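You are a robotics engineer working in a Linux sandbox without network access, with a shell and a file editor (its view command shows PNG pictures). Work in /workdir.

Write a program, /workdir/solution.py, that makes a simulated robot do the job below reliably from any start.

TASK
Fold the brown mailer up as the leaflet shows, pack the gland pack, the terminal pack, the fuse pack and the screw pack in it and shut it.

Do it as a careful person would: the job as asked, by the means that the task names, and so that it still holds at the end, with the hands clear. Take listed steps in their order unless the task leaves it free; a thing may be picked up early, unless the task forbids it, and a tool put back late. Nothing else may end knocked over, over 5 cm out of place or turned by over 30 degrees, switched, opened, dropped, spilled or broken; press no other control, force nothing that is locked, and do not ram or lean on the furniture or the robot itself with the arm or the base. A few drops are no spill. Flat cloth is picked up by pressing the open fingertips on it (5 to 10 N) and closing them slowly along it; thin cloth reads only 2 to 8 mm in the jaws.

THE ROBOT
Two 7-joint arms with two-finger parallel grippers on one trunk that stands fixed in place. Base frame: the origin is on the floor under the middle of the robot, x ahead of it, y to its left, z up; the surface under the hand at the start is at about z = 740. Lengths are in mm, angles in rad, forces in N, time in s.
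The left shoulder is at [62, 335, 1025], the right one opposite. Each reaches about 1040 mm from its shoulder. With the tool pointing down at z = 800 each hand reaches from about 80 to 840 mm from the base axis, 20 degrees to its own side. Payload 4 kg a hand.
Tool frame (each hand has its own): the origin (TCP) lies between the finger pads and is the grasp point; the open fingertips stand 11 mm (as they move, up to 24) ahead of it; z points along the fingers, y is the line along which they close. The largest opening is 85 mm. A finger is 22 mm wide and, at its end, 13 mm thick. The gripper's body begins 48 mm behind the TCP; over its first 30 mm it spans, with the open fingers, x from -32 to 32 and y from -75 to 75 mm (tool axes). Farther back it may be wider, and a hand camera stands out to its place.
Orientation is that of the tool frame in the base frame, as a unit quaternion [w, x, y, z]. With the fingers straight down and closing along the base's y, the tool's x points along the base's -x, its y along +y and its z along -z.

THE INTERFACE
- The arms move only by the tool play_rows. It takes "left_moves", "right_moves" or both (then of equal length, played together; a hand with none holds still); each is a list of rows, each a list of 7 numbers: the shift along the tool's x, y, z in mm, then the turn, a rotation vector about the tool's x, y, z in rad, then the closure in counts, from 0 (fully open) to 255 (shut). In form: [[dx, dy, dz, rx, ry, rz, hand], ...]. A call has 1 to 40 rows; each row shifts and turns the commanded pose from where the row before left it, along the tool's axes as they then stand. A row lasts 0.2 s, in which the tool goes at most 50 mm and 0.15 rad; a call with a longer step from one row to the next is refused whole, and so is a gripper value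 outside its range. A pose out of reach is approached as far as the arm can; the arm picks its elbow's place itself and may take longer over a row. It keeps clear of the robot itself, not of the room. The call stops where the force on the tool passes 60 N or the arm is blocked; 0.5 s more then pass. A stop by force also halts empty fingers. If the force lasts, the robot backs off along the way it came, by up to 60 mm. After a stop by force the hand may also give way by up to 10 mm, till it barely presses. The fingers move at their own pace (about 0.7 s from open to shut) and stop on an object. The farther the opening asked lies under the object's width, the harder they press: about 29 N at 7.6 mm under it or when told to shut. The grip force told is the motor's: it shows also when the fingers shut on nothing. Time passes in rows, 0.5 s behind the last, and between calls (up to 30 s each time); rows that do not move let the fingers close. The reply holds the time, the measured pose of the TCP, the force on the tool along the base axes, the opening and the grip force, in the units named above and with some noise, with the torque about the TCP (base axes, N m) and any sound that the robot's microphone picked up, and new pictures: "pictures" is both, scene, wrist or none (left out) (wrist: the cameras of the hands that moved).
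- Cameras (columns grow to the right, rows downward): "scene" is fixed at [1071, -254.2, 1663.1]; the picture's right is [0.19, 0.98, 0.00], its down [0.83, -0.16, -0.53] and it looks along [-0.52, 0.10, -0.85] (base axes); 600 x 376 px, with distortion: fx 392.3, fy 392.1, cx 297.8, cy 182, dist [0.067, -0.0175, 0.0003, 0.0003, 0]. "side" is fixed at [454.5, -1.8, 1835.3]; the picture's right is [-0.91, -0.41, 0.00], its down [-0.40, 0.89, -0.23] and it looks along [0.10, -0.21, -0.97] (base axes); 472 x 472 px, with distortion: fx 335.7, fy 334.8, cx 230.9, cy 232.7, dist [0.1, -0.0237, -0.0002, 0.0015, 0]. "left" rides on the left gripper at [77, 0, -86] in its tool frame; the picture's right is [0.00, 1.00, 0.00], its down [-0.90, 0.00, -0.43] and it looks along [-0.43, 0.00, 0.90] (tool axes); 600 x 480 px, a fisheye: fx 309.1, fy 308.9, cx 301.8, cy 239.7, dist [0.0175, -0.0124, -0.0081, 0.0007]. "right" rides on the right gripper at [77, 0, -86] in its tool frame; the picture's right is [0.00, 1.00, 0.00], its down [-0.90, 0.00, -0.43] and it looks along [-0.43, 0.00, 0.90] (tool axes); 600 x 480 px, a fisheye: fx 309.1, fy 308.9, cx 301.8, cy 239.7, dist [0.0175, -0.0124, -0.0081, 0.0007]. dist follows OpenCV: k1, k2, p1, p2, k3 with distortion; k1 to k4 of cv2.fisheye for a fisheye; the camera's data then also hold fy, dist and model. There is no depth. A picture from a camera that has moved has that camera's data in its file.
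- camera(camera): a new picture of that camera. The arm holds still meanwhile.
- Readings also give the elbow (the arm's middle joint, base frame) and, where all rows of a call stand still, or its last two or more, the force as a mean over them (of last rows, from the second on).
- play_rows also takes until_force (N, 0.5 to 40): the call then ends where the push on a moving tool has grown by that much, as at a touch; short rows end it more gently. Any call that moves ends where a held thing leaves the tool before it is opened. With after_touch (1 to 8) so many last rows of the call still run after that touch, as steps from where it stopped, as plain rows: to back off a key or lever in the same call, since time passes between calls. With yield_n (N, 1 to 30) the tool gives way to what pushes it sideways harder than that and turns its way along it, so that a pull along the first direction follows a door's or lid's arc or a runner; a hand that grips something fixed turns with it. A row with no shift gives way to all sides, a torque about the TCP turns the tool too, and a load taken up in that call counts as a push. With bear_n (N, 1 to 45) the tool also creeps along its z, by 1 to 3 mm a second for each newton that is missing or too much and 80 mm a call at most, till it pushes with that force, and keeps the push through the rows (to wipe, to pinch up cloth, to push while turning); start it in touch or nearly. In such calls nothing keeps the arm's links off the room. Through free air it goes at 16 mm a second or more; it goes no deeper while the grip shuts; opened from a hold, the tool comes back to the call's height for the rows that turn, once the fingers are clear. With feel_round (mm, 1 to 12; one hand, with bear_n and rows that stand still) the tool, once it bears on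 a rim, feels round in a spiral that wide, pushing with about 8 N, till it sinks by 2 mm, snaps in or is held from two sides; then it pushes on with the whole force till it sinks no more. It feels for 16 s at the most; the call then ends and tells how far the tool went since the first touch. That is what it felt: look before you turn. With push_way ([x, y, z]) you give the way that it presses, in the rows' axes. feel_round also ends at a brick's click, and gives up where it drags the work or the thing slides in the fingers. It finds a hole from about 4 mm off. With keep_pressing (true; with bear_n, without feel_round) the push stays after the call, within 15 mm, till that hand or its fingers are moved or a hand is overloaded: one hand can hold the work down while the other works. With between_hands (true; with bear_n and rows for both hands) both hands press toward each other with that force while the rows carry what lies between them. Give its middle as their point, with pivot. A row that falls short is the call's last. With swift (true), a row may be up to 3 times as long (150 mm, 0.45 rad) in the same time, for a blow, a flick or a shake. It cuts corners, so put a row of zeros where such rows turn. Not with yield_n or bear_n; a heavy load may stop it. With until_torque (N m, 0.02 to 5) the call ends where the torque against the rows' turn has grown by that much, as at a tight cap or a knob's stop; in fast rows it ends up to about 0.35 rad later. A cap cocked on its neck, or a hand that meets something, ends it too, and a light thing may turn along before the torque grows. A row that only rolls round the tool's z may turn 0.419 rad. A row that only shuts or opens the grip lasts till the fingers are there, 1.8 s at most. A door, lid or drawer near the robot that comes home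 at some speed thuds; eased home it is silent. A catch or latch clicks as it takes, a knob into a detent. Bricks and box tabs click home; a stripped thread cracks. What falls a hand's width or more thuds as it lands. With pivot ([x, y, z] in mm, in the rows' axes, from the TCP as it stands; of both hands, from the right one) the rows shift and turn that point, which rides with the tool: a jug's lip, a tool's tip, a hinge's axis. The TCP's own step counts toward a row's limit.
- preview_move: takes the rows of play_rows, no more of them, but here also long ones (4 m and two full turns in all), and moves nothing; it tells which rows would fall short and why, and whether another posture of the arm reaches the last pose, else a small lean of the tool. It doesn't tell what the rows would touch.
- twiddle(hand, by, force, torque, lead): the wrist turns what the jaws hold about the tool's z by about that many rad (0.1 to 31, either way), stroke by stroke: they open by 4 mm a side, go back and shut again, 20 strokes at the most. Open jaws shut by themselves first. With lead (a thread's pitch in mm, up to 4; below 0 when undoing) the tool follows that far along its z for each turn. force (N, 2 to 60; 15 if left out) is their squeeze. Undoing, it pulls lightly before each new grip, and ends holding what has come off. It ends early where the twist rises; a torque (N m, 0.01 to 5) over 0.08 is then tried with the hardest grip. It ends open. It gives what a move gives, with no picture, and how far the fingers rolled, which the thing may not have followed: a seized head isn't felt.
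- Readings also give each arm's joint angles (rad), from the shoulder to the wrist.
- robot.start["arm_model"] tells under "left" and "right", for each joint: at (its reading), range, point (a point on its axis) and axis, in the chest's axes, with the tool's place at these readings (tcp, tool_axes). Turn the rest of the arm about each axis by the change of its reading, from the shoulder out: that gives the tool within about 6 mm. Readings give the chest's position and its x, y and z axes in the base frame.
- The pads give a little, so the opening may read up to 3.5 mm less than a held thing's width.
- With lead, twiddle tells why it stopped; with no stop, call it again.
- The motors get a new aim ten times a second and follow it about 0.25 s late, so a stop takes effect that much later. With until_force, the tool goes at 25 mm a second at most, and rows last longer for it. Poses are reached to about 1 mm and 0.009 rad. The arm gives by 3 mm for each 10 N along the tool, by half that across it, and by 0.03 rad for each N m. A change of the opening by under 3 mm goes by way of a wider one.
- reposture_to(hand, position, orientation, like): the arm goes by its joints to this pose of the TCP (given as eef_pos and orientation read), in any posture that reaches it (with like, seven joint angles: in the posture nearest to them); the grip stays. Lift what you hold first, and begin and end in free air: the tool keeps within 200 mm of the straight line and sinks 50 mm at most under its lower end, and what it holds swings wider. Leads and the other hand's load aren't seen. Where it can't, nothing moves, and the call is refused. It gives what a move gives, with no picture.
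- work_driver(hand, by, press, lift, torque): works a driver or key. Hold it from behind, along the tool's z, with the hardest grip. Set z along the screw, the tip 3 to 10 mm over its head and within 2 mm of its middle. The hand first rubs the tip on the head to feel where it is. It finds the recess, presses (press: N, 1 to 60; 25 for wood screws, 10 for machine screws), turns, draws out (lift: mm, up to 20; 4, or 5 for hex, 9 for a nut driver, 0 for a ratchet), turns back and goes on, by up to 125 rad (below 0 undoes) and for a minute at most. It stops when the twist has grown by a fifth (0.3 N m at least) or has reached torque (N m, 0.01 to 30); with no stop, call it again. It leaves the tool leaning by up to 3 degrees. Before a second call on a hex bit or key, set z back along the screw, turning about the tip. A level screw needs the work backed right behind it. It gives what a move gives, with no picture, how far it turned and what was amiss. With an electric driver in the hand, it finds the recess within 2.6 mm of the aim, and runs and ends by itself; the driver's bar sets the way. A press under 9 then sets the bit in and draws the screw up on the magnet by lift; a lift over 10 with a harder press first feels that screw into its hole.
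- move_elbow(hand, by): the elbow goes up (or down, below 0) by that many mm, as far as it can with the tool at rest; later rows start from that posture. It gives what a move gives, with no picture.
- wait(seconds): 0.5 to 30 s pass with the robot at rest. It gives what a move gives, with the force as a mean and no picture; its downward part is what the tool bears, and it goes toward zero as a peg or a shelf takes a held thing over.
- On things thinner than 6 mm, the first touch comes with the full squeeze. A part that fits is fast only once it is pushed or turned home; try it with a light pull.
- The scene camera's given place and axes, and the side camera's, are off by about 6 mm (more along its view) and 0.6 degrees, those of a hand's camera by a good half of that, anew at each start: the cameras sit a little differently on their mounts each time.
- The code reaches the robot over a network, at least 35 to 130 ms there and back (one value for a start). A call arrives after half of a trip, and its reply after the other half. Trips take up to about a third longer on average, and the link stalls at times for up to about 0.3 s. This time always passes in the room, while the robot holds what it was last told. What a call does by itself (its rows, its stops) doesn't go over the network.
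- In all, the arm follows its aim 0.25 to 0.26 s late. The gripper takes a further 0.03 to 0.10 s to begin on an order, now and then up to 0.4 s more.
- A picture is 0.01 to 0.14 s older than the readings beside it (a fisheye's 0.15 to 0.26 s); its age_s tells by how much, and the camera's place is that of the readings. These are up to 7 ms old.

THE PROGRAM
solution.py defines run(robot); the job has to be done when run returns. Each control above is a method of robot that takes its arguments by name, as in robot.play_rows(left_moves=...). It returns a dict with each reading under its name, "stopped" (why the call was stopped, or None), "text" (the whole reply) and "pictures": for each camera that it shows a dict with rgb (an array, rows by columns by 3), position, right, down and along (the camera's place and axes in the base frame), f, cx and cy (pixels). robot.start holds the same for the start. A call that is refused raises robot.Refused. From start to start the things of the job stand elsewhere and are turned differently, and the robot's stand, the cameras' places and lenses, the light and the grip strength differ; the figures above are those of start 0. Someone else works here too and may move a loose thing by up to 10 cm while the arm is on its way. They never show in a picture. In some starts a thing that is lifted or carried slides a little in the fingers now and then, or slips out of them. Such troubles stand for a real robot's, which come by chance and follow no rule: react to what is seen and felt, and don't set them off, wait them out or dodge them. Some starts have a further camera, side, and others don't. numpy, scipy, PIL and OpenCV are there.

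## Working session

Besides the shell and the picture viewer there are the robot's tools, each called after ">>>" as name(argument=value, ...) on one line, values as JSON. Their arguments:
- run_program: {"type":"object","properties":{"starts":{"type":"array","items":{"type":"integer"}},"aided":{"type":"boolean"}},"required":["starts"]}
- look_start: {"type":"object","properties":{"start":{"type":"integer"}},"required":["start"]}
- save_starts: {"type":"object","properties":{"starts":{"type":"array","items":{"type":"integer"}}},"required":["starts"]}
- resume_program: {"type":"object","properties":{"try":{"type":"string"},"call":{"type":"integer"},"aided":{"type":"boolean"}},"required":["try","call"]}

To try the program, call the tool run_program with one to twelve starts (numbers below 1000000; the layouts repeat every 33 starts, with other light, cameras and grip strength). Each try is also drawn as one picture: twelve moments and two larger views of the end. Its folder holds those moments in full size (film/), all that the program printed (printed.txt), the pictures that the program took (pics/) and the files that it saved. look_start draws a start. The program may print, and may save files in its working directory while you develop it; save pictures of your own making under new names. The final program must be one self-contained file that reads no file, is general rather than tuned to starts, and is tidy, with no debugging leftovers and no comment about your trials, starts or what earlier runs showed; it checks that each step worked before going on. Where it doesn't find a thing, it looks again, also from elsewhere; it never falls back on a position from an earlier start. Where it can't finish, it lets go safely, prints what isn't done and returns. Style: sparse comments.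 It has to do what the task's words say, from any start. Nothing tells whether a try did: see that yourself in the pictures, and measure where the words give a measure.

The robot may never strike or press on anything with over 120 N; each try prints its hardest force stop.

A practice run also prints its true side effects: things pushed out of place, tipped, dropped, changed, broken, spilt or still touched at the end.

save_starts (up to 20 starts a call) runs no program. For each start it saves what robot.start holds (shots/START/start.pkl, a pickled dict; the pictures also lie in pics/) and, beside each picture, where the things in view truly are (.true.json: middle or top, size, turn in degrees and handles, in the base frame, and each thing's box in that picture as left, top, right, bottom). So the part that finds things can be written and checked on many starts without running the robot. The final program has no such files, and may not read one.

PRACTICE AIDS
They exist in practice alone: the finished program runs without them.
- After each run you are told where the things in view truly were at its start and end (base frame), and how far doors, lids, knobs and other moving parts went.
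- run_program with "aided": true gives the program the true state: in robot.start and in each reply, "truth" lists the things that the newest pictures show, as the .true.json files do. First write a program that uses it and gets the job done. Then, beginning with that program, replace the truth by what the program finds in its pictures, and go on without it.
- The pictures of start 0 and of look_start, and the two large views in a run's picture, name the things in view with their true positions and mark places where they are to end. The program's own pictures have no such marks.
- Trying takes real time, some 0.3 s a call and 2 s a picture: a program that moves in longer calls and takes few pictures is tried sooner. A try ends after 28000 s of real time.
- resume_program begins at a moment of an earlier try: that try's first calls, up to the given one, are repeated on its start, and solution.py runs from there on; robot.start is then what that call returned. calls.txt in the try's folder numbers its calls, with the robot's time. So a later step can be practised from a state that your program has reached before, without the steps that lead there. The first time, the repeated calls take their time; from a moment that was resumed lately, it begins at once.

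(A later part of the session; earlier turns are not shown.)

```bash
cd /workdir; for r in $(ls -d runs/* | tail -4); do echo $r; grep -E '^(k[0-9]|DEPTH|WIG|AGAIN)' $(find $r -name log.txt) | cut -c1-190; done
```

```text
runs/085_start1
DEPTH 39 (779.6 -17.2 9.5) (596.0 -138.0 16.0)
DEPTH 37 (779.6 -17.2 9.5) (594.0 -136.7 14.8)
WIG 1 (509.1 -130.5) (791.7 -88.4) mid -73
AGAIN stopped in row 3 (left hand): the force on the tool passed its limit at 60 N (the readings are from after the stop); the commanded pose is now the measured one t41 rOW=1 | 602,-142,742
DEPTH 55 (791.5 -24.8 3.8) (614.0 -150.0 16.0)
DEPTH 57 (791.5 -24.8 3.8) (616.1 -147.6 16.8)
WIG 1 (516.3 -91.3) (795.5 -96.6) mid -72
k0 t-55 -0@-12.2 -0@-0.4 4@10.5 14@12.8 19@14.7 26@16.2 31@17.1 34@17.8 35@18.0 36@18.5 36@19.2 | ([646.0, -152.0, 743.0], 22.0) (20.7 -3.8 40.6)
k1 t55 -0@-11.4 -1@1.4 11@5.5 18@9.6 21@15.1 30@17.6 24@32.1 | ([643.0, -148.0, 743.0], 23.0) (15.0 0.5 43.2)
k2 t-80 0@-49.1 -0@-36.7 -0@-18.5 -1@0.6 -0@17.8 7@32.2 10@49.0 11@66.8 | ([640.0, -149.0, 742.0], 23.0) (10.4 1.0 43.4)
k3 t40 -0@-25.5 -0@-13.5 -0@5.7 2@20.2 19@24.3 23@30.9 26@40.2 | ([644.0, -147.0, 742.0], 24.0) (13.2 0.3 42.5)
AGAIN stopped in row 3 (left hand): the force on the tool passed its limit at 60 N (the readings are from after the stop); the commanded pose is now the measured one t141  | 642,-146,742 y26
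DEPTH 39 (801.6 5.2 27.5) (656.0 -144.0 28.0)
DEPTH 43 (801.6 5.2 27.5) (659.8 -142.9 28.2)
runs/085_start17
DEPTH 43 (797.1 22.5 8.8) (536.0 6.0 308.0)
DEPTH 39 (797.1 22.5 8.8) (531.4 5.1 307.7)
WIG -1 (471.9 88.8) (759.2 145.8) mid 111
k0 t55 -0@-16.8 0@-4.4 -0@12.9 8@24.0 18@27.7 24@31.6 29@36.6 | ([523.0, 22.0, 742.0], -56.0) (11.7 3.1 41.2)
AGAIN stopped in row 3 (right hand): the force on the tool passed its limit at 60 N (the readings are from after the stop); the commanded pose is now the measured one t57 L=2 T=-3 lBE=1 | 53
DEPTH 56 (843.9 43.5 2.2) (608.0 24.0 308.0)
DEPTH 56 (843.9 43.5 2.2) (609.1 21.7 308.4)
WIG -1 (625.1 97.8) (880.0 138.1) mid 82
k0 t55 -0@-13.1 0@-0.6 -0@16.9 5@31.3 22@35.4 32@36.4 37@36.7 37@37.2 37@37.3 37@37.8 38@38.0 | ([659.0, -1.0, 742.0], -47.0) (-10.5 -7.6 40.9)
k1 t-55 -0@6.3 -0@18.5 1@35.1 16@39.4 25@41.9 32@43.5 37@44.4 37@45.1 37@45.6 38@45.9 38@46.2 | ([662.0, -2.0, 742.0], -47.0) (-7.2 -8.4 40.9)
k2 t80 0@10.1 4@19.8 12@24.4 22@26.3 26@27.2 33@28.0 37@28.5 38@28.6 37@28.9 38@28.7 38@28.5 | ([663.0, -1.0, 742.0], -48.0) (-4.5 -5.9 41.0)
k3 t-55 0@-3.0 -0@8.9 -0@26.7 6@41.2 23@44.7 32@46.9 36@48.5 38@49.5 35@50.5 37@51.2 37@52.0 | ([669.0, -2.0, 742.0], -47.0) (-0.6 -7.3 41.0)
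k4 t105 -0@6.3 6@14.1 13@17.4 21@19.1 27@20.2 33@20.4 37@21.1 38@21.5 37@21.8 38@22.1 38@22.3 | ([668.0, -1.0, 742.0], -47.0) (-0.1 -5.1 41.7)
k5 t-55 -0@-18.2 -0@-5.6 -0@12.6 -0@29.9 8@42.5 26@46.7 35@48.7 37@50.5 37@51.5 37@52.7 37@53.6 | ([672.0, -2.0, 742.0], -47.0) (2.3 -6.0 40.9)
k6 t105 3@6.3 8@9.7 15@11.1 22@11.9 28@12.6 33@13.2 37@13.8 38@14.2 38@14.2 37@14.5 38@14.8 | ([670.0, -1.0, 742.0], -47.0) (2.1 -4.9 41.2)
k7 t-55 -0@-18.6 0@-5.5 -0@12.0 -0@29.4 7@42.7 28@46.9 36@49.0 37@50.0 38@50.4 38@50.6 37@50.8 | ([673.0, -2.0, 742.0], -47.0) (3.0 -6.0 41.9)
k8 t118 6@3.9 8@5.7 16@7.1 21@7.9 28@8.7 32@9.5 37@10.0 37@10.1 38@10.3 37@10.4 38@10.7 | ([671.0, -1.0, 742.0], -47.0) (2.2 -4.3 41.3)
k9 t-55 -0@-24.6 -0@-12.8 -0@5.6 -0@23.3 3@39.3 23@43.7 35@45.3 36@46.6 37@47.2 37@47.5 37@48.2 | ([672.0, -2.0, 742.0], -47.0) (3.0 -4.8 41.8)
DEPTH 44 (926.4 54.0 11.8) (674.0 0.0 312.0)
DEPTH 39 (926.4 54.0 11.8) (671.9 -1.8 313.4)
runs/085_start23
DEPTH 46 (756.4 -114.0 -14.7) (512.0 -54.0 288.0)
DEPTH 49 (756.4 -114.0 -14.7) (514.9 -52.7 287.6)
WIG -1 (498.3 29.0) (772.4 -34.6) mid 85
k0 t55 0@-15.7 -0@-4.1 -0@14.4 8@23.7 17@26.9 24@28.9 31@30.1 34@30.8 36@31.5 36@32.2 37@33.0 | ([531.0, -50.0, 742.0], -77.0) (17.3 -3.3 42.1)
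k1 t-55 0@-4.0 -0@8.8 6@22.2 20@25.8 26@28.0 31@29.3 35@31.0 36@33.5 36@35.3 37@36.9 38@38.9 | ([536.0, -55.0, 742.0], -77.0) (14.9 -6.2 41.9)
k2 t55 -0@-19.2 -0@-6.6 -0@12.1 -0@30.0 15@38.1 27@42.6 31@45.7 35@48.5 36@50.9 35@53.2 36@55.4 | ([540.0, -54.0, 742.0], -80.0) (16.6 -4.0 42.1)
k3 t-55 -0@-3.6 0@9.6 0@27.9 14@35.3 26@38.8 31@40.2 35@41.7 37@43.2 36@44.6 37@45.5 37@46.5 | ([543.0, -58.0, 742.0], -80.0) (16.1 -5.7 42.9)
k4 t55 -0@3.6 -0@16.6 -0@34.9 4@50.3 22@54.8 30@57.6 33@59.8 35@62.1 36@64.1 36@66.2 37@68.0 | ([547.0, -58.0, 742.0], -81.0) (17.5 -4.0 42.3)
k5 t-55 0@14.8 -0@28.7 4@44.2 20@47.5 27@49.3 32@50.5 36@51.6 37@52.2 37@53.5 37@54.0 37@54.5 | ([550.0, -61.0, 742.0], -81.0) (17.3 -6.4 42.5)
k6 t55 -0@17.4 -0@30.6 -0@49.0 5@63.8 23@68.3 30@70.2 34@71.9 35@74.1 36@75.8 37@77.2 36@78.7 | ([551.0, -61.0, 742.0], -83.0) (18.9 -4.3 41.4)
k7 t-55 -0@34.6 2@46.7 13@50.6 21@52.6 28@54.0 31@54.7 37@55.3 37@56.0 38@56.5 38@57.1 38@57.8 | ([553.0, -63.0, 742.0], -83.0) (18.2 -6.3 42.4)
k8 t55 -0@22.3 -0@35.0 -0@53.1 2@70.2 19@75.2 30@77.8 33@80.8 36@82.3 36@83.4 36@85.5 36@86.8 | ([553.0, -63.0, 743.0], -84.0) (18.8 -5.4 42.8)
k9 t-55 -1@39.7 2@52.1 13@56.5 21@58.5 28@60.1 33@60.9 36@61.4 37@61.8 37@62.2 38@63.0 38@63.3 | ([554.0, -66.0, 742.0], -84.0) (19.1 -6.5 42.7)
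DEPTH 65 (918.6 -103.5 -31.2) (650.0 -114.0 276.0)
DEPTH 66 (918.6 -103.5 -31.2) (651.1 -117.3 276.8)
WIG -1 (671.4 -23.5) (941.4 -177.3) mid -52
AGAIN the left hand fell short by 236 mm and 43 degrees t223 L=1 lWT=1 | 726,-154,743 y-83 t1 | (-156.4 32.2 167.2) (-0.2 0.4 -0.3) | (137.3 -12.7 5.0) (-4.5 -14.0 41.6)
DEPTH 106 (987.5 -240.0 23.8) (722.0 -156.0 276.0)
DEPTH 106 (987.5 -240.0 23.8) (722.2 -156.8 275.8)
runs/085_start6
DEPTH 21 (860.6 54.8 6.2) (584.0 96.0 240.0)
DEPTH 23 (860.6 54.8 6.2) (583.9 87.5 241.7)
WIG 1 (576.8 -6.3) (861.7 14.5) mid -47
k0 t-55 0@-18.6 -0@-6.1 9@-2.5 15@0.9 19@4.1 24@9.0 | ([586.0, 79.0, 742.0], -114.0) (9.4 0.9 41.0)
AGAIN stopped in row 3 (left hand): the force on the tool passed its limit at 60 N (the readings are from after the stop); the commanded pose is now the measured one t56 T=2 rLW=1 | 590,81,7
DEPTH 47 (893.5 46.5 -8.0) (632.0 108.0 244.0)
DEPTH 49 (893.5 46.5 -8.0) (633.8 106.8 243.4)
WIG -1 (596.6 44.7) (889.1 16.9) mid -32
AGAIN stopped in row 3 (right hand): the force on the tool passed its limit at 60 N (the readings are from after the stop); the commanded pose is now the measured one t100 T=2 | 646,107,742 
DEPTH 46 (921.6 33.8 -12.8) (668.0 120.0 236.0)
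DEPTH 42 (921.6 33.8 -12.8) (662.7 119.1 237.5)
```

```bash
cd /workdir && wc -l src/*.py && cat mkfinal.py
```

```text
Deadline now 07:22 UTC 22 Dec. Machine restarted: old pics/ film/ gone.
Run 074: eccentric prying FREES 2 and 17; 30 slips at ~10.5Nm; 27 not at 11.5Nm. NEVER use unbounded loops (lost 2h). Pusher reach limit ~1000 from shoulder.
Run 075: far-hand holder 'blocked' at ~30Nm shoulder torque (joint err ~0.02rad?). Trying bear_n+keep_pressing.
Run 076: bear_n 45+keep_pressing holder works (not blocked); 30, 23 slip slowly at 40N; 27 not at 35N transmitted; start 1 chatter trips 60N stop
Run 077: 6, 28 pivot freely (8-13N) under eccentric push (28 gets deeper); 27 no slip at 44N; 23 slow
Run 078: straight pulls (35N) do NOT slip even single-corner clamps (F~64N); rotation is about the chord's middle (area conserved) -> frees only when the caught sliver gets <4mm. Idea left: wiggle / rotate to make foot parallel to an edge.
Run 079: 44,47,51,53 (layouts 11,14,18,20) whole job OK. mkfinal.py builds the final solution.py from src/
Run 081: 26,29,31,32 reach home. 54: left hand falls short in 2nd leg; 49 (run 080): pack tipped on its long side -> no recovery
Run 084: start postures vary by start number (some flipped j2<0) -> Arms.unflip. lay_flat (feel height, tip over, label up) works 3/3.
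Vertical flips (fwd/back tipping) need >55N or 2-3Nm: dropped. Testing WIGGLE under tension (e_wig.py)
  152 src/a_core.py
  319 src/b_see.py
  321 src/c_fold.py
   94 src/d_pack.py
  469 src/e_job.py
   73 src/z_dev.py
 1428 total
import re,glob,sys
src=''.join(open(f).read() for f in sorted(glob.glob('src/[a-y]*.py')))
dbg=r'(?:self\.show|self\.folder\.show|folder\.show|self\.report|self\.report_pack|log)\('
out=[]
for l in src.split('\n'):
    if re.match(r'\s*'+dbg,l) or re.match(r'\s*self\.debug =',l) or l.startswith('FACES ='): continue
    out.append(re.sub(r'; '+dbg+'.*$','',l))
src='\n'.join(out)
src=re.sub(r'except Trouble as trouble:\n(?![^\n]*trouble)','except Trouble:\n',src)
src='"""Folds the mailer, packs it and shuts it."""\n'+src
for w in ('show(','report',' log(','truth','debug',' I('): assert w not in src,w
compile(src,'solution.py','exec'); open(sys.argv[1] if len(sys.argv)>1 else 'solution.py','w').write(src); print(len(src.split('\n')),'lines')
```

```bash
cd /workdir && cat src/a_core.py src/e_job.py
```

```text
import re
from contextlib import suppress
from itertools import product

import cv2
import numpy as np
from scipy.spatial import cKDTree
from scipy.spatial.distance import cdist
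from scipy.spatial.transform import Rotation

HANDS, SIDES = ("left", "right"), (1, -1)
TABLE = 740.0
OPEN, SHUT = 0, 255


class Trouble(Exception):
    """A step went wrong, and may be tried again."""


class Lost(Exception):
    """The mailer is in no state to go on with."""


def cs(deg):
    return np.cos(np.radians(deg)), np.sin(np.radians(deg))


def wrap(deg, period=360):
    return (deg + period / 2) % period - period / 2


def rot(axis, deg):
    return Rotation.from_rotvec(np.array(axis, float) * np.radians(deg)).as_matrix()


def rz(deg):
    return rot([0, 0, 1], deg)


def tool(az, lean=0, toward=0):
    """Fingers down with the camera at azimuth az, then the body leaned toward an azimuth."""
    c, s = cs(toward)
    return rot([-s, c, 0], lean) @ rz(az) @ np.diag([1.0, -1, -1])


class Arms:
    """Moves the hands through poses in the base frame and keeps track of what they were told."""

    def __init__(self, robot):
        self.robot, self.last = robot, robot.start
        self.model = robot.start.get("arm_model")
        self.aim = {h: self.pose(h) for h in HANDS}
        self.grip, self.clicks = {h: OPEN for h in HANDS}, 0

    def pose(self, hand):
        w, x, y, z = self.last[hand + "_orientation"]
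        return np.array(self.last[hand + "_eef_pos"], float), Rotation.from_quat([x, y, z, w]).as_matrix()

    def force(self, hand):
        return np.array(self.last.get(hand + "_mean force", self.last[hand + "_contact_force"]), float)

    def opening(self, hand):
        return self.last[hand + "_opening"]

    def move(self, paths, step=45, turn=0.145, hold=0, carrying=False, **options):
        """paths: for each hand a list of (position, rotation[, grip]); the hands keep in step."""
        now = {h: (*self.aim[h], self.grip[h]) for h in paths}
        plan = []
        for i in range(max(map(len, paths.values()))):
            legs, count = {}, 1
            for h, path in paths.items():
                p, R, *grip = path[min(i, len(path) - 1)]
                shift, spin = p - now[h][0], Rotation.from_matrix(now[h][1].T @ R).as_rotvec()
                legs[h] = shift, spin, int(grip[0]) if grip else now[h][2]
                count = max(count, np.linalg.norm(shift) / step, np.linalg.norm(spin) / turn)
            count = int(np.ceil(count))
            for _ in range(count):
                now = {h: (now[h][0] + shift / count, now[h][1] @ Rotation.from_rotvec(spin / count).as_matrix(), grip)
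                       for h, (shift, spin, grip) in legs.items()}
                plan.append(now)
        plan += [now] * hold
        while plan:
            part, plan = plan[:40], plan[40:]
            self.last = self.robot.play_rows(**{h + "_moves": self.rows(h, part) for h in paths}, **options)
            self.clicks += self.last["text"].count("click")
            stopped, meant = self.last["stopped"], dict(self.aim)
            done = min(len(part), int(re.search(r"row (\d+)|$", stopped).group(1) or 1)) if stopped else len(part)
            for h, (p, R, grip) in part[done - 1].items():
                self.aim[h], self.grip[h] = (p, R), grip
            if stopped:
                self.aim = {h: self.pose(h) for h in HANDS}
                if carrying or "left the tool" not in stopped:
                    raise Trouble(stopped)
                rest = part[done - 1:] + plan
                return self.move({h: [row[h] for row in rest] if h in paths else [meant[h]] for h in HANDS}, 49, 0.149, **options)
            for h in paths:
                (p, R), (want_p, want_R), load = self.pose(h), self.aim[h], np.linalg.norm(self.force(h))
                miss, twist = np.linalg.norm(p - want_p), np.degrees(Rotation.from_matrix(R.T @ want_R).magnitude())
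                if miss > 15 + 0.9 * load or twist > 4 + 0.3 * load:
                    self.aim.update({h: self.pose(h) for h in paths})
                    raise Trouble(f"the {h} hand fell short by {miss:.0f} mm and {twist:.0f} degrees")
                if load < 1.5 and not plan:
                    self.aim[h] = p, R

    def rows(self, hand, plan):
        rows, (p, R) = [], self.aim[hand]
        for next_p, next_R, grip in (row[hand] for row in plan):
            rows.append([*map(float, R.T @ (next_p - p)), *map(float, Rotation.from_matrix(R.T @ next_R).as_rotvec()), grip])
            p, R = next_p, next_R
        return rows

    def go(self, hand, *path, **options):
        self.move({hand: list(path)}, **options)

    def bear(self, hand, force, way, rows, **options):
        """Lets the hand creep along a way till it pushes with a force."""
        R = self.aim[hand][1]
        self.last = self.robot.play_rows(**{hand + "_moves": [[0] * 6 + [self.grip[hand]]] * rows}, bear_n=force,
                                         push_way=(R.T @ way / np.linalg.norm(way)).tolist(), **options)
        if self.last["stopped"]:
            self.aim = {h: self.pose(h) for h in HANDS}
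            raise Trouble(self.last["stopped"])
        self.aim[hand] = self.pose(hand)[0] - self.give(hand, self.force(hand), R), R

    def wait(self, seconds):
        self.last = self.robot.wait(seconds=seconds)

    def raise_elbows(self):
        for h in HANDS:
            self.last = self.robot.move_elbow(hand=h, by=200)

    def unflip(self, hand):
        """Brings an arm that is bent over backward at the shoulder or the wrist into its usual posture."""
        if min(self.last[hand + "_joint angles"][1::4]) < 0 and self.pose(hand)[0][2] > 930:
            with suppress(self.robot.Refused):
                self.last = self.robot.reposture_to(hand=hand, position=self.last[hand + "_eef_pos"], orientation=self.last[hand + "_orientation"],
                                                    like=[0, 0.5, 0, 1.5, 0, 1.2, -0.5])
                self.aim[hand] = self.pose(hand)

    def give(self, hand, force, R):
        """How far the hand yields to a force on it."""
        m = self.model[hand]
        frame, origin, points, axes = np.eye(3), np.zeros(3), [], []
        turns = np.array(self.last[hand + "_joint angles"]) - m["at"]
        for point, axis, q in zip(np.array(m["point"]), np.array(m["axis"]), turns):
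            points.append(frame @ point + origin)
            axes.append(frame @ axis)
            step = Rotation.from_rotvec(axis * q).as_matrix()
            origin, frame = origin + frame @ (point - step @ point), frame @ step
        J = np.cross(axes, frame @ m["tcp"] + origin - points)
        soft = np.array([0.67] * 4 + [2.85] * 3) * 1e-6
        return J.T @ (soft * (J @ force)) + 0.14 * force + 0.24 * R[:, 2] * (R[:, 2] @ force)


HOME = np.array([503.0, 0, 90])
NOOK = np.array([171.3, 75.6, 0])
OUTLINE = spread((0, 0, 0), {}, {name: rim[0][::3] for name, rim in RIMS.items()})[:, :2]
HOLDS = {name: points for name in PANELS if len(points := within(PANELS[name][3], 9, 17))}


def outline(place):
    return OUTLINE @ rz(place[2])[:2, :2].T + place[:2]


class Job:
    def __init__(self, robot):
        self.arms, self.eyes = Arms(robot), Eyes(robot)
        self.folder = Folder(self.arms)
        self.place, self.folds = self.eyes.find_blank(self.eyes.first), {}
        self.packs, self.packed, self.fumbled = {}, [], set()

    @property
    def place(self):
        return np.r_[self.folder.centre[:2], self.folder.yaw]

    @place.setter
    def place(self, place):
        self.folder.centre, self.folder.yaw = np.r_[place[:2], TABLE], place[2]

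    def attempt(self, step, *args):
        """Whether a step went through; if not, the hands let go."""
        try:
            step(*args)
            return True
        except Trouble as trouble:
            self.folder.show("AGAIN " + str(trouble))
            self.let_go()
            return False

    def let_go(self):
        arms = self.arms
        with suppress(Trouble):
            arms.move({h: [arms.pose(h) + (counts(min(85, arms.opening(h) + 8)),)] for h in HANDS}, hold=3)
        for h in HANDS:
            p, R = arms.pose(h)
            if p[2] < 940:
                with suppress(Trouble):
                    p = p - 70 * R[:, 2]
                    arms.go(h, (p, R), (np.r_[min(p[0], 600), p[1], 1000], R), step=30)
            arms.unflip(h)

    def rest(self, *sides):
        self.arms.move({HAND[s]: [(np.array([450.0, s * 340, 960]), tool(0), OPEN)] for s in sides})
        for s in sides:
            self.arms.unflip(HAND[s])

    def unwind(self):
        """Rolls the wrists from their stops to the middle of their range."""
        arms, paths = self.arms, {}
        for s, h in HAND.items():
            p, R = np.array([480.0, s * 260, 1010]), arms.pose(h)[1]
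            paths[h] = [(p, R), (p, R @ rz(-90 * s * np.sign(arms.last[h + "_joint angles"][6]))), (p, tool(0))]
        arms.move(paths, turn=0.149)
        for h in HANDS:
            arms.unflip(h)
        arms.raise_elbows()

    def survey(self):
        """Looks the table over with the hands rolled both ways, which also shows how the cameras sit."""
        arms, eyes, (x, y, _), views = self.arms, self.eyes, self.place, []
        spot = {s: np.array([np.clip(x, 470, 560), np.clip(y, -80, 80) + s * 190, 980]) for s in SIDES}
        for az in (-85, 85):
            arms.move({HAND[s]: [(spot[s], tool(0), OPEN)] for s in SIDES}, turn=0.149)
            arms.move({HAND[s]: [(spot[s], tool(s * az))] for s in SIDES}, turn=0.149, hold=2)
            views += eyes.look(*HANDS)
        views += eyes.look(*eyes.fixed)
        self.place = eyes.find_blank(views)
        self.room = Room(views, self.place)
        self.leaflet = eyes.find_leaflet(views, [(self.room.stand + 20, y, 0) for y in (-120, 120)])
        self.place = eyes.fit(views, self.place, {}, {}, calibrate=not self.caught())[0]; self.report("survey")
        self.room = Room(views, self.place); log("ROOM", self.room.edge, self.room.ends, self.room.stand, self.room.overlap(outline(self.place)).max().round())
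        self.spot_packs(views)

    def caught(self):
        depth, across = self.on_leaflet(outline(self.place)).T
        log("DEPTH %.0f" % depth[abs(across) < 220].max(), I(self.leaflet), I(self.place))
        return depth[abs(across) < 220].max() > -3

    def spot_packs(self, views):
        allowed = self.room.open(15)
        for pack in PACKS:
            near, score = self.eyes.spot_pack(views, pack, allowed)
            if score > 0.6 and pack not in self.packed:
                self.packs[pack] = near
                allowed = allowed & (cdist(SPOTS, [near])[:, 0] > 40)
        log("SPOT", *self.packs.values())

    def others(self, pack):
        return np.array([at for name, at in self.packs.items() if name != pack] + [(0, 0)])

    def side_of(self, pack):
        """Each hand takes the two packs that lie nearer to it, as long as it reaches them."""
        ys = {name: self.packs.get(name, (0, 0))[1] for name in PACKS}
        left = ys[pack] > 0 if abs(ys[pack]) > 150 else pack in sorted(ys, key=ys.get)[2:]
        return 1 if left else -1

    def look_round(self):
        self.rest(*SIDES)
        self.arms.move({HAND[s]: [(np.array([480.0, s * 330, 1060]), tool(0))] for s in SIDES}, hold=2)
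        self.spot_packs(self.eyes.look(*HANDS, *self.eyes.fixed))

    def hover(self, hand, spot):
        self.arms.go(hand, reaching(hand, (*spot, TABLE + 120), 0, OPEN_TIP) + (OPEN,), hold=2)
        return self.eyes.look(hand)[0]

    def lay_flat(self, hand, pack, view, place):
        """Lays a pack that has come to stand on its side or end down again, label up. Tells whether it stood."""
        length, width, thickness = PACKS[pack]
        height = feel_height(self.arms, hand, *place, thickness + 7); log("HEIGHT %.1f" % height)
        if height < thickness + 11:
            return False
        size = (length, thickness, width) if height < (length + width) / 2 else (width, thickness, length)
        x, y, yaw = self.eyes.fit_pack(view, pack, place[:2], size)[0]
        face = np.array([[(0.5, a, z) for a in np.linspace(-0.4, 0.4, 20)] for z in np.linspace(0.15, 0.85, 12)]) * (thickness, size[0], size[2])

        def printed(facing):
            view = self.hover(hand, (x - 60, y) + 110 * rz(facing)[:2, 0]); log("FACE", I((x, y, facing)), view.sample(view.light, face @ rz(facing).T + (x, y, TABLE)).std(1).mean())
            return view.sample(view.light, face @ rz(facing).T + (x, y, TABLE)).std(1).mean()

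        tip_over(self.arms, hand, x, y, max((yaw - 90, yaw + 90), key=printed), size)
        return True

    def sight(self, hand, pack):
        """Hovers over a pack till it is seen to lie flat and right below."""
        for _ in range(7):
            if pack in self.packs:
                aim = self.packs[pack]
                view = self.hover(hand, aim)
                allowed = self.room.open(0) & (cdist(SPOTS, [aim])[:, 0] < 150) & (cdist(SPOTS, self.others(pack)).min(1) > 36)
                near, score = self.eyes.spot_pack([view], pack, allowed)
                place, misfit = self.eyes.fit_pack(view, pack, near, PACKS[pack]); self.report_pack(pack, place, score, misfit)
                if score > 0.15 and misfit < (0.45 if pack in self.fumbled else 0.35):
                    self.packs[pack] = place[:2]
                    if np.linalg.norm(place[:2] - aim) < 30 and not (pack in self.fumbled and self.lay_flat(hand, pack, view, place)):
                        self.fumbled.add(pack)
                        return place
                    continue
            self.look_round()
        self.fumbled.add(pack)
        raise Trouble(f"the {pack} wasn't found")

    def legs(self):
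        """The way to slide the flat sheet home: for each leg, the nooks to hold it by and the places it passes."""
        (x, y, yaw), room, legs = self.place, self.room, []
        off = wrap(yaw - HOME[2])
        for goal in (0,) if abs(off) < 98 else (90 * np.sign(off), 0):
            nook = NOOK * (1, 1 if wrap((off + goal) / 2, 180) < 0 else -1, 1)
            path = []
            for yaw in HOME[2] + np.linspace(off, goal, int(abs(goal - off) / 7) + 2):
                nearest = room.edge + max(100, 24 + abs((rz(yaw) @ nook)[0]))
                farthest = room.stand - 25 - outline(np.r_[0, 0, yaw])[:, 0].max()
                path.append(np.r_[min(max(HOME[0], nearest), farthest), HOME[1], yaw])
            start = np.r_[x, y, path[0][2]]
            legs.append((nook, [start, np.r_[min(x, path[0][0]), start[1:]], *path]))
            (x, y, _), off = path[-1], goal
        return legs

    def in_the_way(self, points, margin=0):
        """Which of the points the sheet would sweep over, or the hands as they fold it."""
        places = [place for _, path in self.legs() for a, b in zip(path, path[1:]) for place in np.linspace(a, b, 4)]
        swept = cKDTree(np.vstack([outline(place) for place in places])).query(points, distance_upper_bound=90)[0] < 55 + margin
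< truncated lines 322-323 >
...ts[:, 0] < HOME[0] + 180 + margin) & (y < 340) | (x < 85) & (y < 460)

    def park(self, pack):
        side = self.side_of(pack)
        hand = HAND[side]
        self.rest(-side)
        (x, y, yaw), others = self.sight(hand, pack), self.others(pack)

        def elbow_room(grip):
            reach = rz(grip.azimuth(yaw))[:2, 1] * (grip.width / 2 + 20)
            return min(65, cdist([(x, y) + reach, (x, y) - reach], others).min())

        spots = SPOTS[self.room.open(60) & (cdist(SPOTS, others).min(1) > 115) & (cdist(SPOTS, [SHOULDER[hand][:2]])[:, 0] < 675)]
        spots = spots[~self.in_the_way(spots, 22)]
        if not len(spots):
            raise Trouble(f"there is no room to set the {pack} aside")
        spot = spots[cdist(spots, [(600, side * 450), (x, y)]).dot((1, 0.4)).argmin()]
        grip = max((Grip(hand, pack, across) for across in (True, False)), key=elbow_room)
        grip.pick(self.arms, x, y, yaw, 35)
        grip.put(self.arms, *spot)
        self.packs[pack] = spot
        self.fumbled.remove(pack)

    def misplaced(self, pack):
        if pack not in self.packs:
            return True
        at = self.packs[pack][None]
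        return self.in_the_way(at)[0] or cdist(at, self.others(pack)).min() < 92

    def slide(self):
        """Slides the sheet along the next leg, with a fingertip in each of two opposite nooks of its outline."""
        arms, (nook, path) = self.arms, self.legs()[0]
        facing = wrap((path[0][2] + path[-1][2]) / 2, 180)

        def poses(place, height, gap=0, squeeze=0):
            Q, found = rz(place[2]), {}
            for corner in (nook, -nook):
                hand = HAND[1 if (Q @ corner)[1] > 0 else -1]
                point = np.r_[place[:2], TABLE + height] + Q @ (corner + gap * np.sign(corner))
                p, R = reaching(hand, point, wrap(place[2] - facing, 180) + facing, TIP)
                found[hand] = p + arms.give(hand, -squeeze * Q @ corner / np.linalg.norm(corner), R), R, SHUT
            return found

        def through(*stops, **options):
            arms.move({h: [poses(*stop)[h] for stop in stops] for h in HANDS}, **options)

        through((path[0], 80, 12))
        arms.raise_elbows()
        through((path[0], 30, 12), hold=2)
        self.glance(*HANDS)
        shift = np.r_[self.place[:2] - path[0][:2], wrap(self.place[2] - path[0][2])]
        if np.any(abs(shift) > (35, 35, 12)):
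            return through((path[0], 120, 12))
        path[0] = path[0] + shift
        through((path[0], 8, 12), (path[0], -3.5, 12), step=9); self.folder.show("down")
        through((path[0], -3.5, 0, 4), step=5, hold=1); self.folder.show("squeeze")
        if max(arms.pose(h)[0][2] + TIP * arms.pose(h)[1][2, 2] - poses(path[0], 0)[h][0][2] - TIP * arms.aim[h][1][2, 2] for h in HANDS) < 1.6:
            through(*[(place, -3.5, 0, 4) for place in path], step=22, hold=2); self.folder.show("carried")
            self.place = path[0] = path[-1]
        through((path[0], -1), (path[0], -1, 4), (path[0], 120, 6), step=20)

    def glance(self, *cameras):
        views = self.eyes.look(*self.eyes.fixed, *cameras)
        self.place = self.eyes.fit(views, self.eyes.find_blank(views), {}, {})[0]; self.report("glance")

    def on_leaflet(self, points):
        """The points as depth past the leaflet's foot and place along it."""
        return (points - self.leaflet[:2]) @ rz(self.leaflet[2])[:2, :2]

    def leverage(self):
        """Where to hold the sheet and where to push the leaflet, so that the caught part is twisted out.
        Gives the holding hand's side, the two places and the length of the push."""
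        def caught_of(names, slack):
            rim = self.on_leaflet(spread(self.place, {}, {name: RIMS[name][0] for name in names}, names)[:, :2])
            return rim[(abs(rim[:, 1]) < 225) & (rim[:, 0] > -slack)]

        def wrist(side, points, azimuth, length):
            return np.linalg.norm(points + length * np.transpose(cs(azimuth)) - SHOULDER[HAND[side]][:2], axis=1)

        caught, wings = caught_of(PANELS, 14), caught_of([("wing", s) for s in SIDES], 6)
        caught = caught[caught[:, 0] > min(-4, caught[:, 0].max() - 8)]
        holds, options = spread(self.place, {}, HOLDS, HOLDS)[:, :2], []
        for end, across, side in product(SIDES, range(-198, 199, 18), SIDES):
            pivot, push = end * (end * caught[:, 1]).min(), self.leaflet[:2] + across * rz(self.leaflet[2])[:2, 1]
            length, heading = np.linalg.norm(push - holds, axis=1), np.degrees(np.arctan2(*(push - holds).T[::-1]))
            slant, _ = cs(heading - self.leaflet[2])
            stroke = np.clip(738 - wrist(-side, push, heading + 180 + side * 30, 257), 0, 125)
            gain = end * (across - pivot) * slant - 2 * ((caught - (0, pivot)) @ rz(end * 25)[:2, :2].T)[:, 0].max()
            gain += 150 * (len(wings) and end * (wings[:, 1].mean() - pivot) > 30)
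            fit = (length > 245) & (slant > 0.92) & (stroke > 25) & (wrist(side, holds, heading + side * 45, 85) < 705)
            options += [(score, side, hold, push, way) for score, hold, way in zip((gain + 0.8 * stroke)[fit], holds[fit], stroke[fit])]
        if not options:
            raise Lost("the sheet is caught in the leaflet, out of reach")
        best = max(options, key=lambda option: option[0]); log("LEVER", I(self.leaflet), "depth %.0f from %.0f to %.0f" % (caught[:, 0].max(), caught[:, 1].min(), caught[:, 1].max()), "score %.0f" % best[0], best[1], I(best[2]), I(best[3]), round(best[4]))
        return best[1:]

    def pry(self):
        """Holds the sheet down and pushes the leaflet away from it, with no more force than it takes."""
        arms, (side, hold, push, stroke) = self.arms, self.leverage()
        holder, pusher, heading = HAND[side], HAND[-side], np.degrees(np.arctan2(*(push - hold)[::-1]))
        way, aside = rz(heading)[:, 0], -side * rz(heading)[:, 1]

        def holding(height, force=(0, 0, 0)):
            R = tool(heading + side * 50, 16, heading + side * 45)
            return np.r_[hold, TABLE + height] - R @ (11, 0, TIP) + arms.give(holder, np.array(force), R), R, SHUT

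        def pushing(by, height=28, force=0, out=0):
            R = tool(heading + side * 25, 56, heading + 180 + side * 30)
            return np.r_[push, TABLE + height] + by * way + out * aside - R[:, 2] * TIP + arms.give(pusher, force * (way - (0, 0, 0.35)), R), R, SHUT

        arms.move({holder: [holding(110)], pusher: [(np.array([540.0, push[1] - side * 250, 980]), tool(0), OPEN)]}, hold=1)
        x, y, yaw = self.place
        self.glance(*HANDS)
        hold, push = (self.place[:2] + rz(self.place[2] - yaw)[:2, :2] @ (point - (x, y)) for point in (hold, push))
        arms.go(holder, holding(15))
        arms.go(holder, holding(4, (0, 0, -10)), step=10)
        arms.bear(holder, 40, (0, 0, -1), 5, keep_pressing=True); self.folder.show("held")
        arms.go(pusher, pushing(-60, 110, out=60), pushing(-25))
        for force in (15, 22, 27, 32, 36, *[40] * 8):
            arms.bear(pusher, force, way + (0, 0, 0.1), 6)
            gone = way @ (arms.pose(pusher)[0] - pushing(0)[0])
            log("push %.0f at %.0f t%.1f" % (force, gone, arms.last["time_s"]), I(arms.force(pusher)), I(arms.force(holder)), I(arms.pose(holder)[0]), truth(arms.last) and (truth(arms.last)["centre"], truth(arms.last)["yaw"]))
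            if gone > stroke - 15:
                break
        self.folder.show("pushed")
        self.let_go()

    def free_sheet(self):
        self.unwind()
        self.survey()
        for _ in range(4):
            if self.caught():
                self.attempt(self.pry)
                self.survey()
        if self.caught():
            raise Trouble("the sheet is stuck fast under the leaflet")

    def bring_home(self):
        for _ in range(14):
            off = np.r_[self.place[:2] - HOME[:2], wrap(self.place[2] - HOME[2])]
            if any(map(self.misplaced, PACKS)):
                for pack in filter(self.misplaced, PACKS):
                    any(self.attempt(self.park, pack) for _ in range(3))
            elif np.any(abs(off - (2, 0, 0)) > (6, 12, 2.5)):
                self.attempt(self.slide)
            else:
                return
            self.survey()
        raise Trouble("the sheet couldn't be brought before the robot")

    def look(self, hinges=(), sides=SIDES):
        """Finds the mailer anew, and the folds of those hinges that may be far from where they should be."""
        f, eyes = self.folder, self.eyes
        doubt = {name: 3 for name in ("front", "back", "lid") if name in self.folds} | dict.fromkeys(hinges, 8)
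        for post in ((215, -60, 230), (270, -90, 290)):
            self.arms.move({HAND[s]: [f.pose(s, post, az=OUT, lean=20) + (OPEN,)] for s in sides}, hold=2)
            views = eyes.look(*[HAND[s] for s in sides], *eyes.fixed)
            self.place, self.folds, agreeing = eyes.fit(views, *eyes.match(views, self.place, self.folds, hinges), doubt, reaches=(8, 5, 4, 3)); self.report("look")
            if agreeing > 260:
                return views
        raise Lost("the mailer doesn't lie as it should")

    def fold(self, what, act, goals, slack, sides=SIDES):
        """Does a step till the hinges are seen to stand at their goals."""
        for _ in range(3):
            self.seen, self.folds = self.folds, self.folds | goals
            try:
                act()
                self.look(slack, sides)
            except Trouble as trouble:
                self.folder.show("AGAIN " + str(trouble))
                self.let_go()
                self.look(slack)
                continue
            if all(abs(self.folds[name] - goals[name]) < slack[name] for name in slack):
                return
            self.folder.show("AGAIN " + what)
        raise Trouble(f"the {what} didn't fold")

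    def raise_front(self):
        self.look()
        self.fold("front wall", lambda: self.folder.front_wall(160), {"front": 87, ("front ear", 1): -12, ("front ear", -1): -12}, {"front": 9})

    def raise_back(self):
        self.fold("back wall", lambda: self.folder.back_wall(162), {"back": 92, "lid": 5}, {"back": 11})

    def fold_ears(self, s):
        def act():
            f.hold_front(-s)
            f.ears(s, 160)
            f.free_front(-s)

        f, ears = self.folder, [("front ear", s), ("back ear", s)]
        self.fold("ears", act, dict.fromkeys(ears, 90) | {"back": 82}, dict.fromkeys(ears, 30) | {"back": 30})

    def roll_side(self, s):
        def act():
            clicks = self.arms.clicks
            f.hold_front(-s)
            if max(self.seen.get(wall, 0) for wall in walls) > 20:
                f.flatten_side(s)
            f.prop_back(s)
            f.side_wall(s)
            f.lock_side(s)
            f.seat_side(s, clicks)
            f.free_front(-s)

        f, walls = self.folder, [("outer", s), ("top", s), ("inner", s)]
        self.fold("side wall", act, dict.fromkeys(walls, 90) | {"back": 86}, dict(zip(walls, (10, 35, 35))))

    def slots(self):
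        order = sorted(PACKS, key=lambda pack: -self.packs[pack][1])
        pairs = {s: sorted(order[::s][:2], key=lambda pack: -s * PACKS[pack][0]) for s in SIDES}
        return [(pairs[s][i], s, min(76 - PACKS[pairs[s][i]][0] / 2, 45), row * (3.5 + PACKS[pairs[s][i]][1] / 2)) for i, row in enumerate((1, -1)) for s in SIDES]

    def make_room(self, pack, side):
        """Keeps the mailer in the middle, unless the hand needs that room to pick up a pack."""
        y = side * np.clip(side * self.packs[pack][1] - 250, -160, 0)
        if abs(y - self.place[1]) > 25:
            self.rest(side)
            self.folder.drag(-side, y)
            self.look()

    def stow(self, pack, side, u, v):
        hand = HAND[side]
        self.make_room(pack, side)
        self.rest(-side)
        grip = Grip(hand, pack, off=max(v - 14, 0))
        grip.pick(self.arms, *self.sight(hand, pack), 80)
        grip.stow(self.folder, side, u, v)

    def holds(self, pack):
        """Whether the pack shows in the mailer; if not, it is looked for."""
        views, (length, width, height) = self.look()[:2], PACKS[pack]
        floor = plane(np.arange(-84, 85, 4), np.arange(-52, 53, 4), height + 3) @ rz(self.place[2]).T + (*self.place[:2], 0)
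        log("HOLDS", pack, I([view.sample(view.coloured(pack), floor).sum() * 16 / length / width for view in views]))
        if max(view.sample(view.coloured(pack), floor).sum() for view in views) * 16 > 0.5 * length * width:
            return True
        self.look_round()
        return np.all(abs((self.packs[pack] - self.place[:2]) @ rz(self.place[2])[:2, :2]) < (90, 55))

    def fill(self):
        self.look_round()
        for pack, *slot in self.slots():
            for _ in range(5):
                self.attempt(self.stow, pack, *slot)
                if self.holds(pack):
                    self.packed.append(pack)
                    del self.packs[pack]
                    break
            else:
                raise Trouble(f"the {pack} didn't get in")

    def fold_wings(self):
        def act():
            f.both(lambda s: [f.pose(s, (190, 0, 230), az=OUT, lean=12)])
            self.arms.raise_elbows()
            f.wings()
            f.lower_lid(1)

        f, wings = self.folder, [("wing", s) for s in SIDES]
        self.fold("wings", act, dict.fromkeys(wings, 88) | {"back": 91, "lid": 65}, dict.fromkeys(wings, 25) | {"lid": 20}, [1])

    def shut(self):
        def act():
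            f.tuck(1)
            f.tuck_in(1)
            f.press_lid(1)

        f = self.folder
        self.fold("lid", act, {"back": 86, "lid": 93, "tuck": 86}, {"lid": 6, "tuck": 20})
        self.rest(*SIDES)

    def steps(self):
        return [("free the sheet", self.free_sheet),
                ("lay the sheet before the robot", self.bring_home),
                ("raise the front wall", self.raise_front),
                ("raise the back wall", self.raise_back),
                ("fold the left ears in", lambda: self.fold_ears(1)),
                ("fold the right ears in", lambda: self.fold_ears(-1)),
                ("lock the right side wall", lambda: self.roll_side(-1)),
                ("lock the left side wall", lambda: self.roll_side(1)),
                ("put the packs in", self.fill),
                ("fold the wings", self.fold_wings),
                ("shut the lid", self.shut)]


def run(robot):
    job = Job(robot)
    steps = job.steps()
    for i, (_, step) in enumerate(steps):
        try:
            step()
        except (Trouble, Lost, robot.Refused) as trouble:
            print(f"Stopped: {trouble}. Not done: {', '.join(name for name, _ in steps[i:])}.")
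            with suppress(robot.Refused):
                job.let_go()
            return
    print("The mailer is folded, packed and shut.")
```

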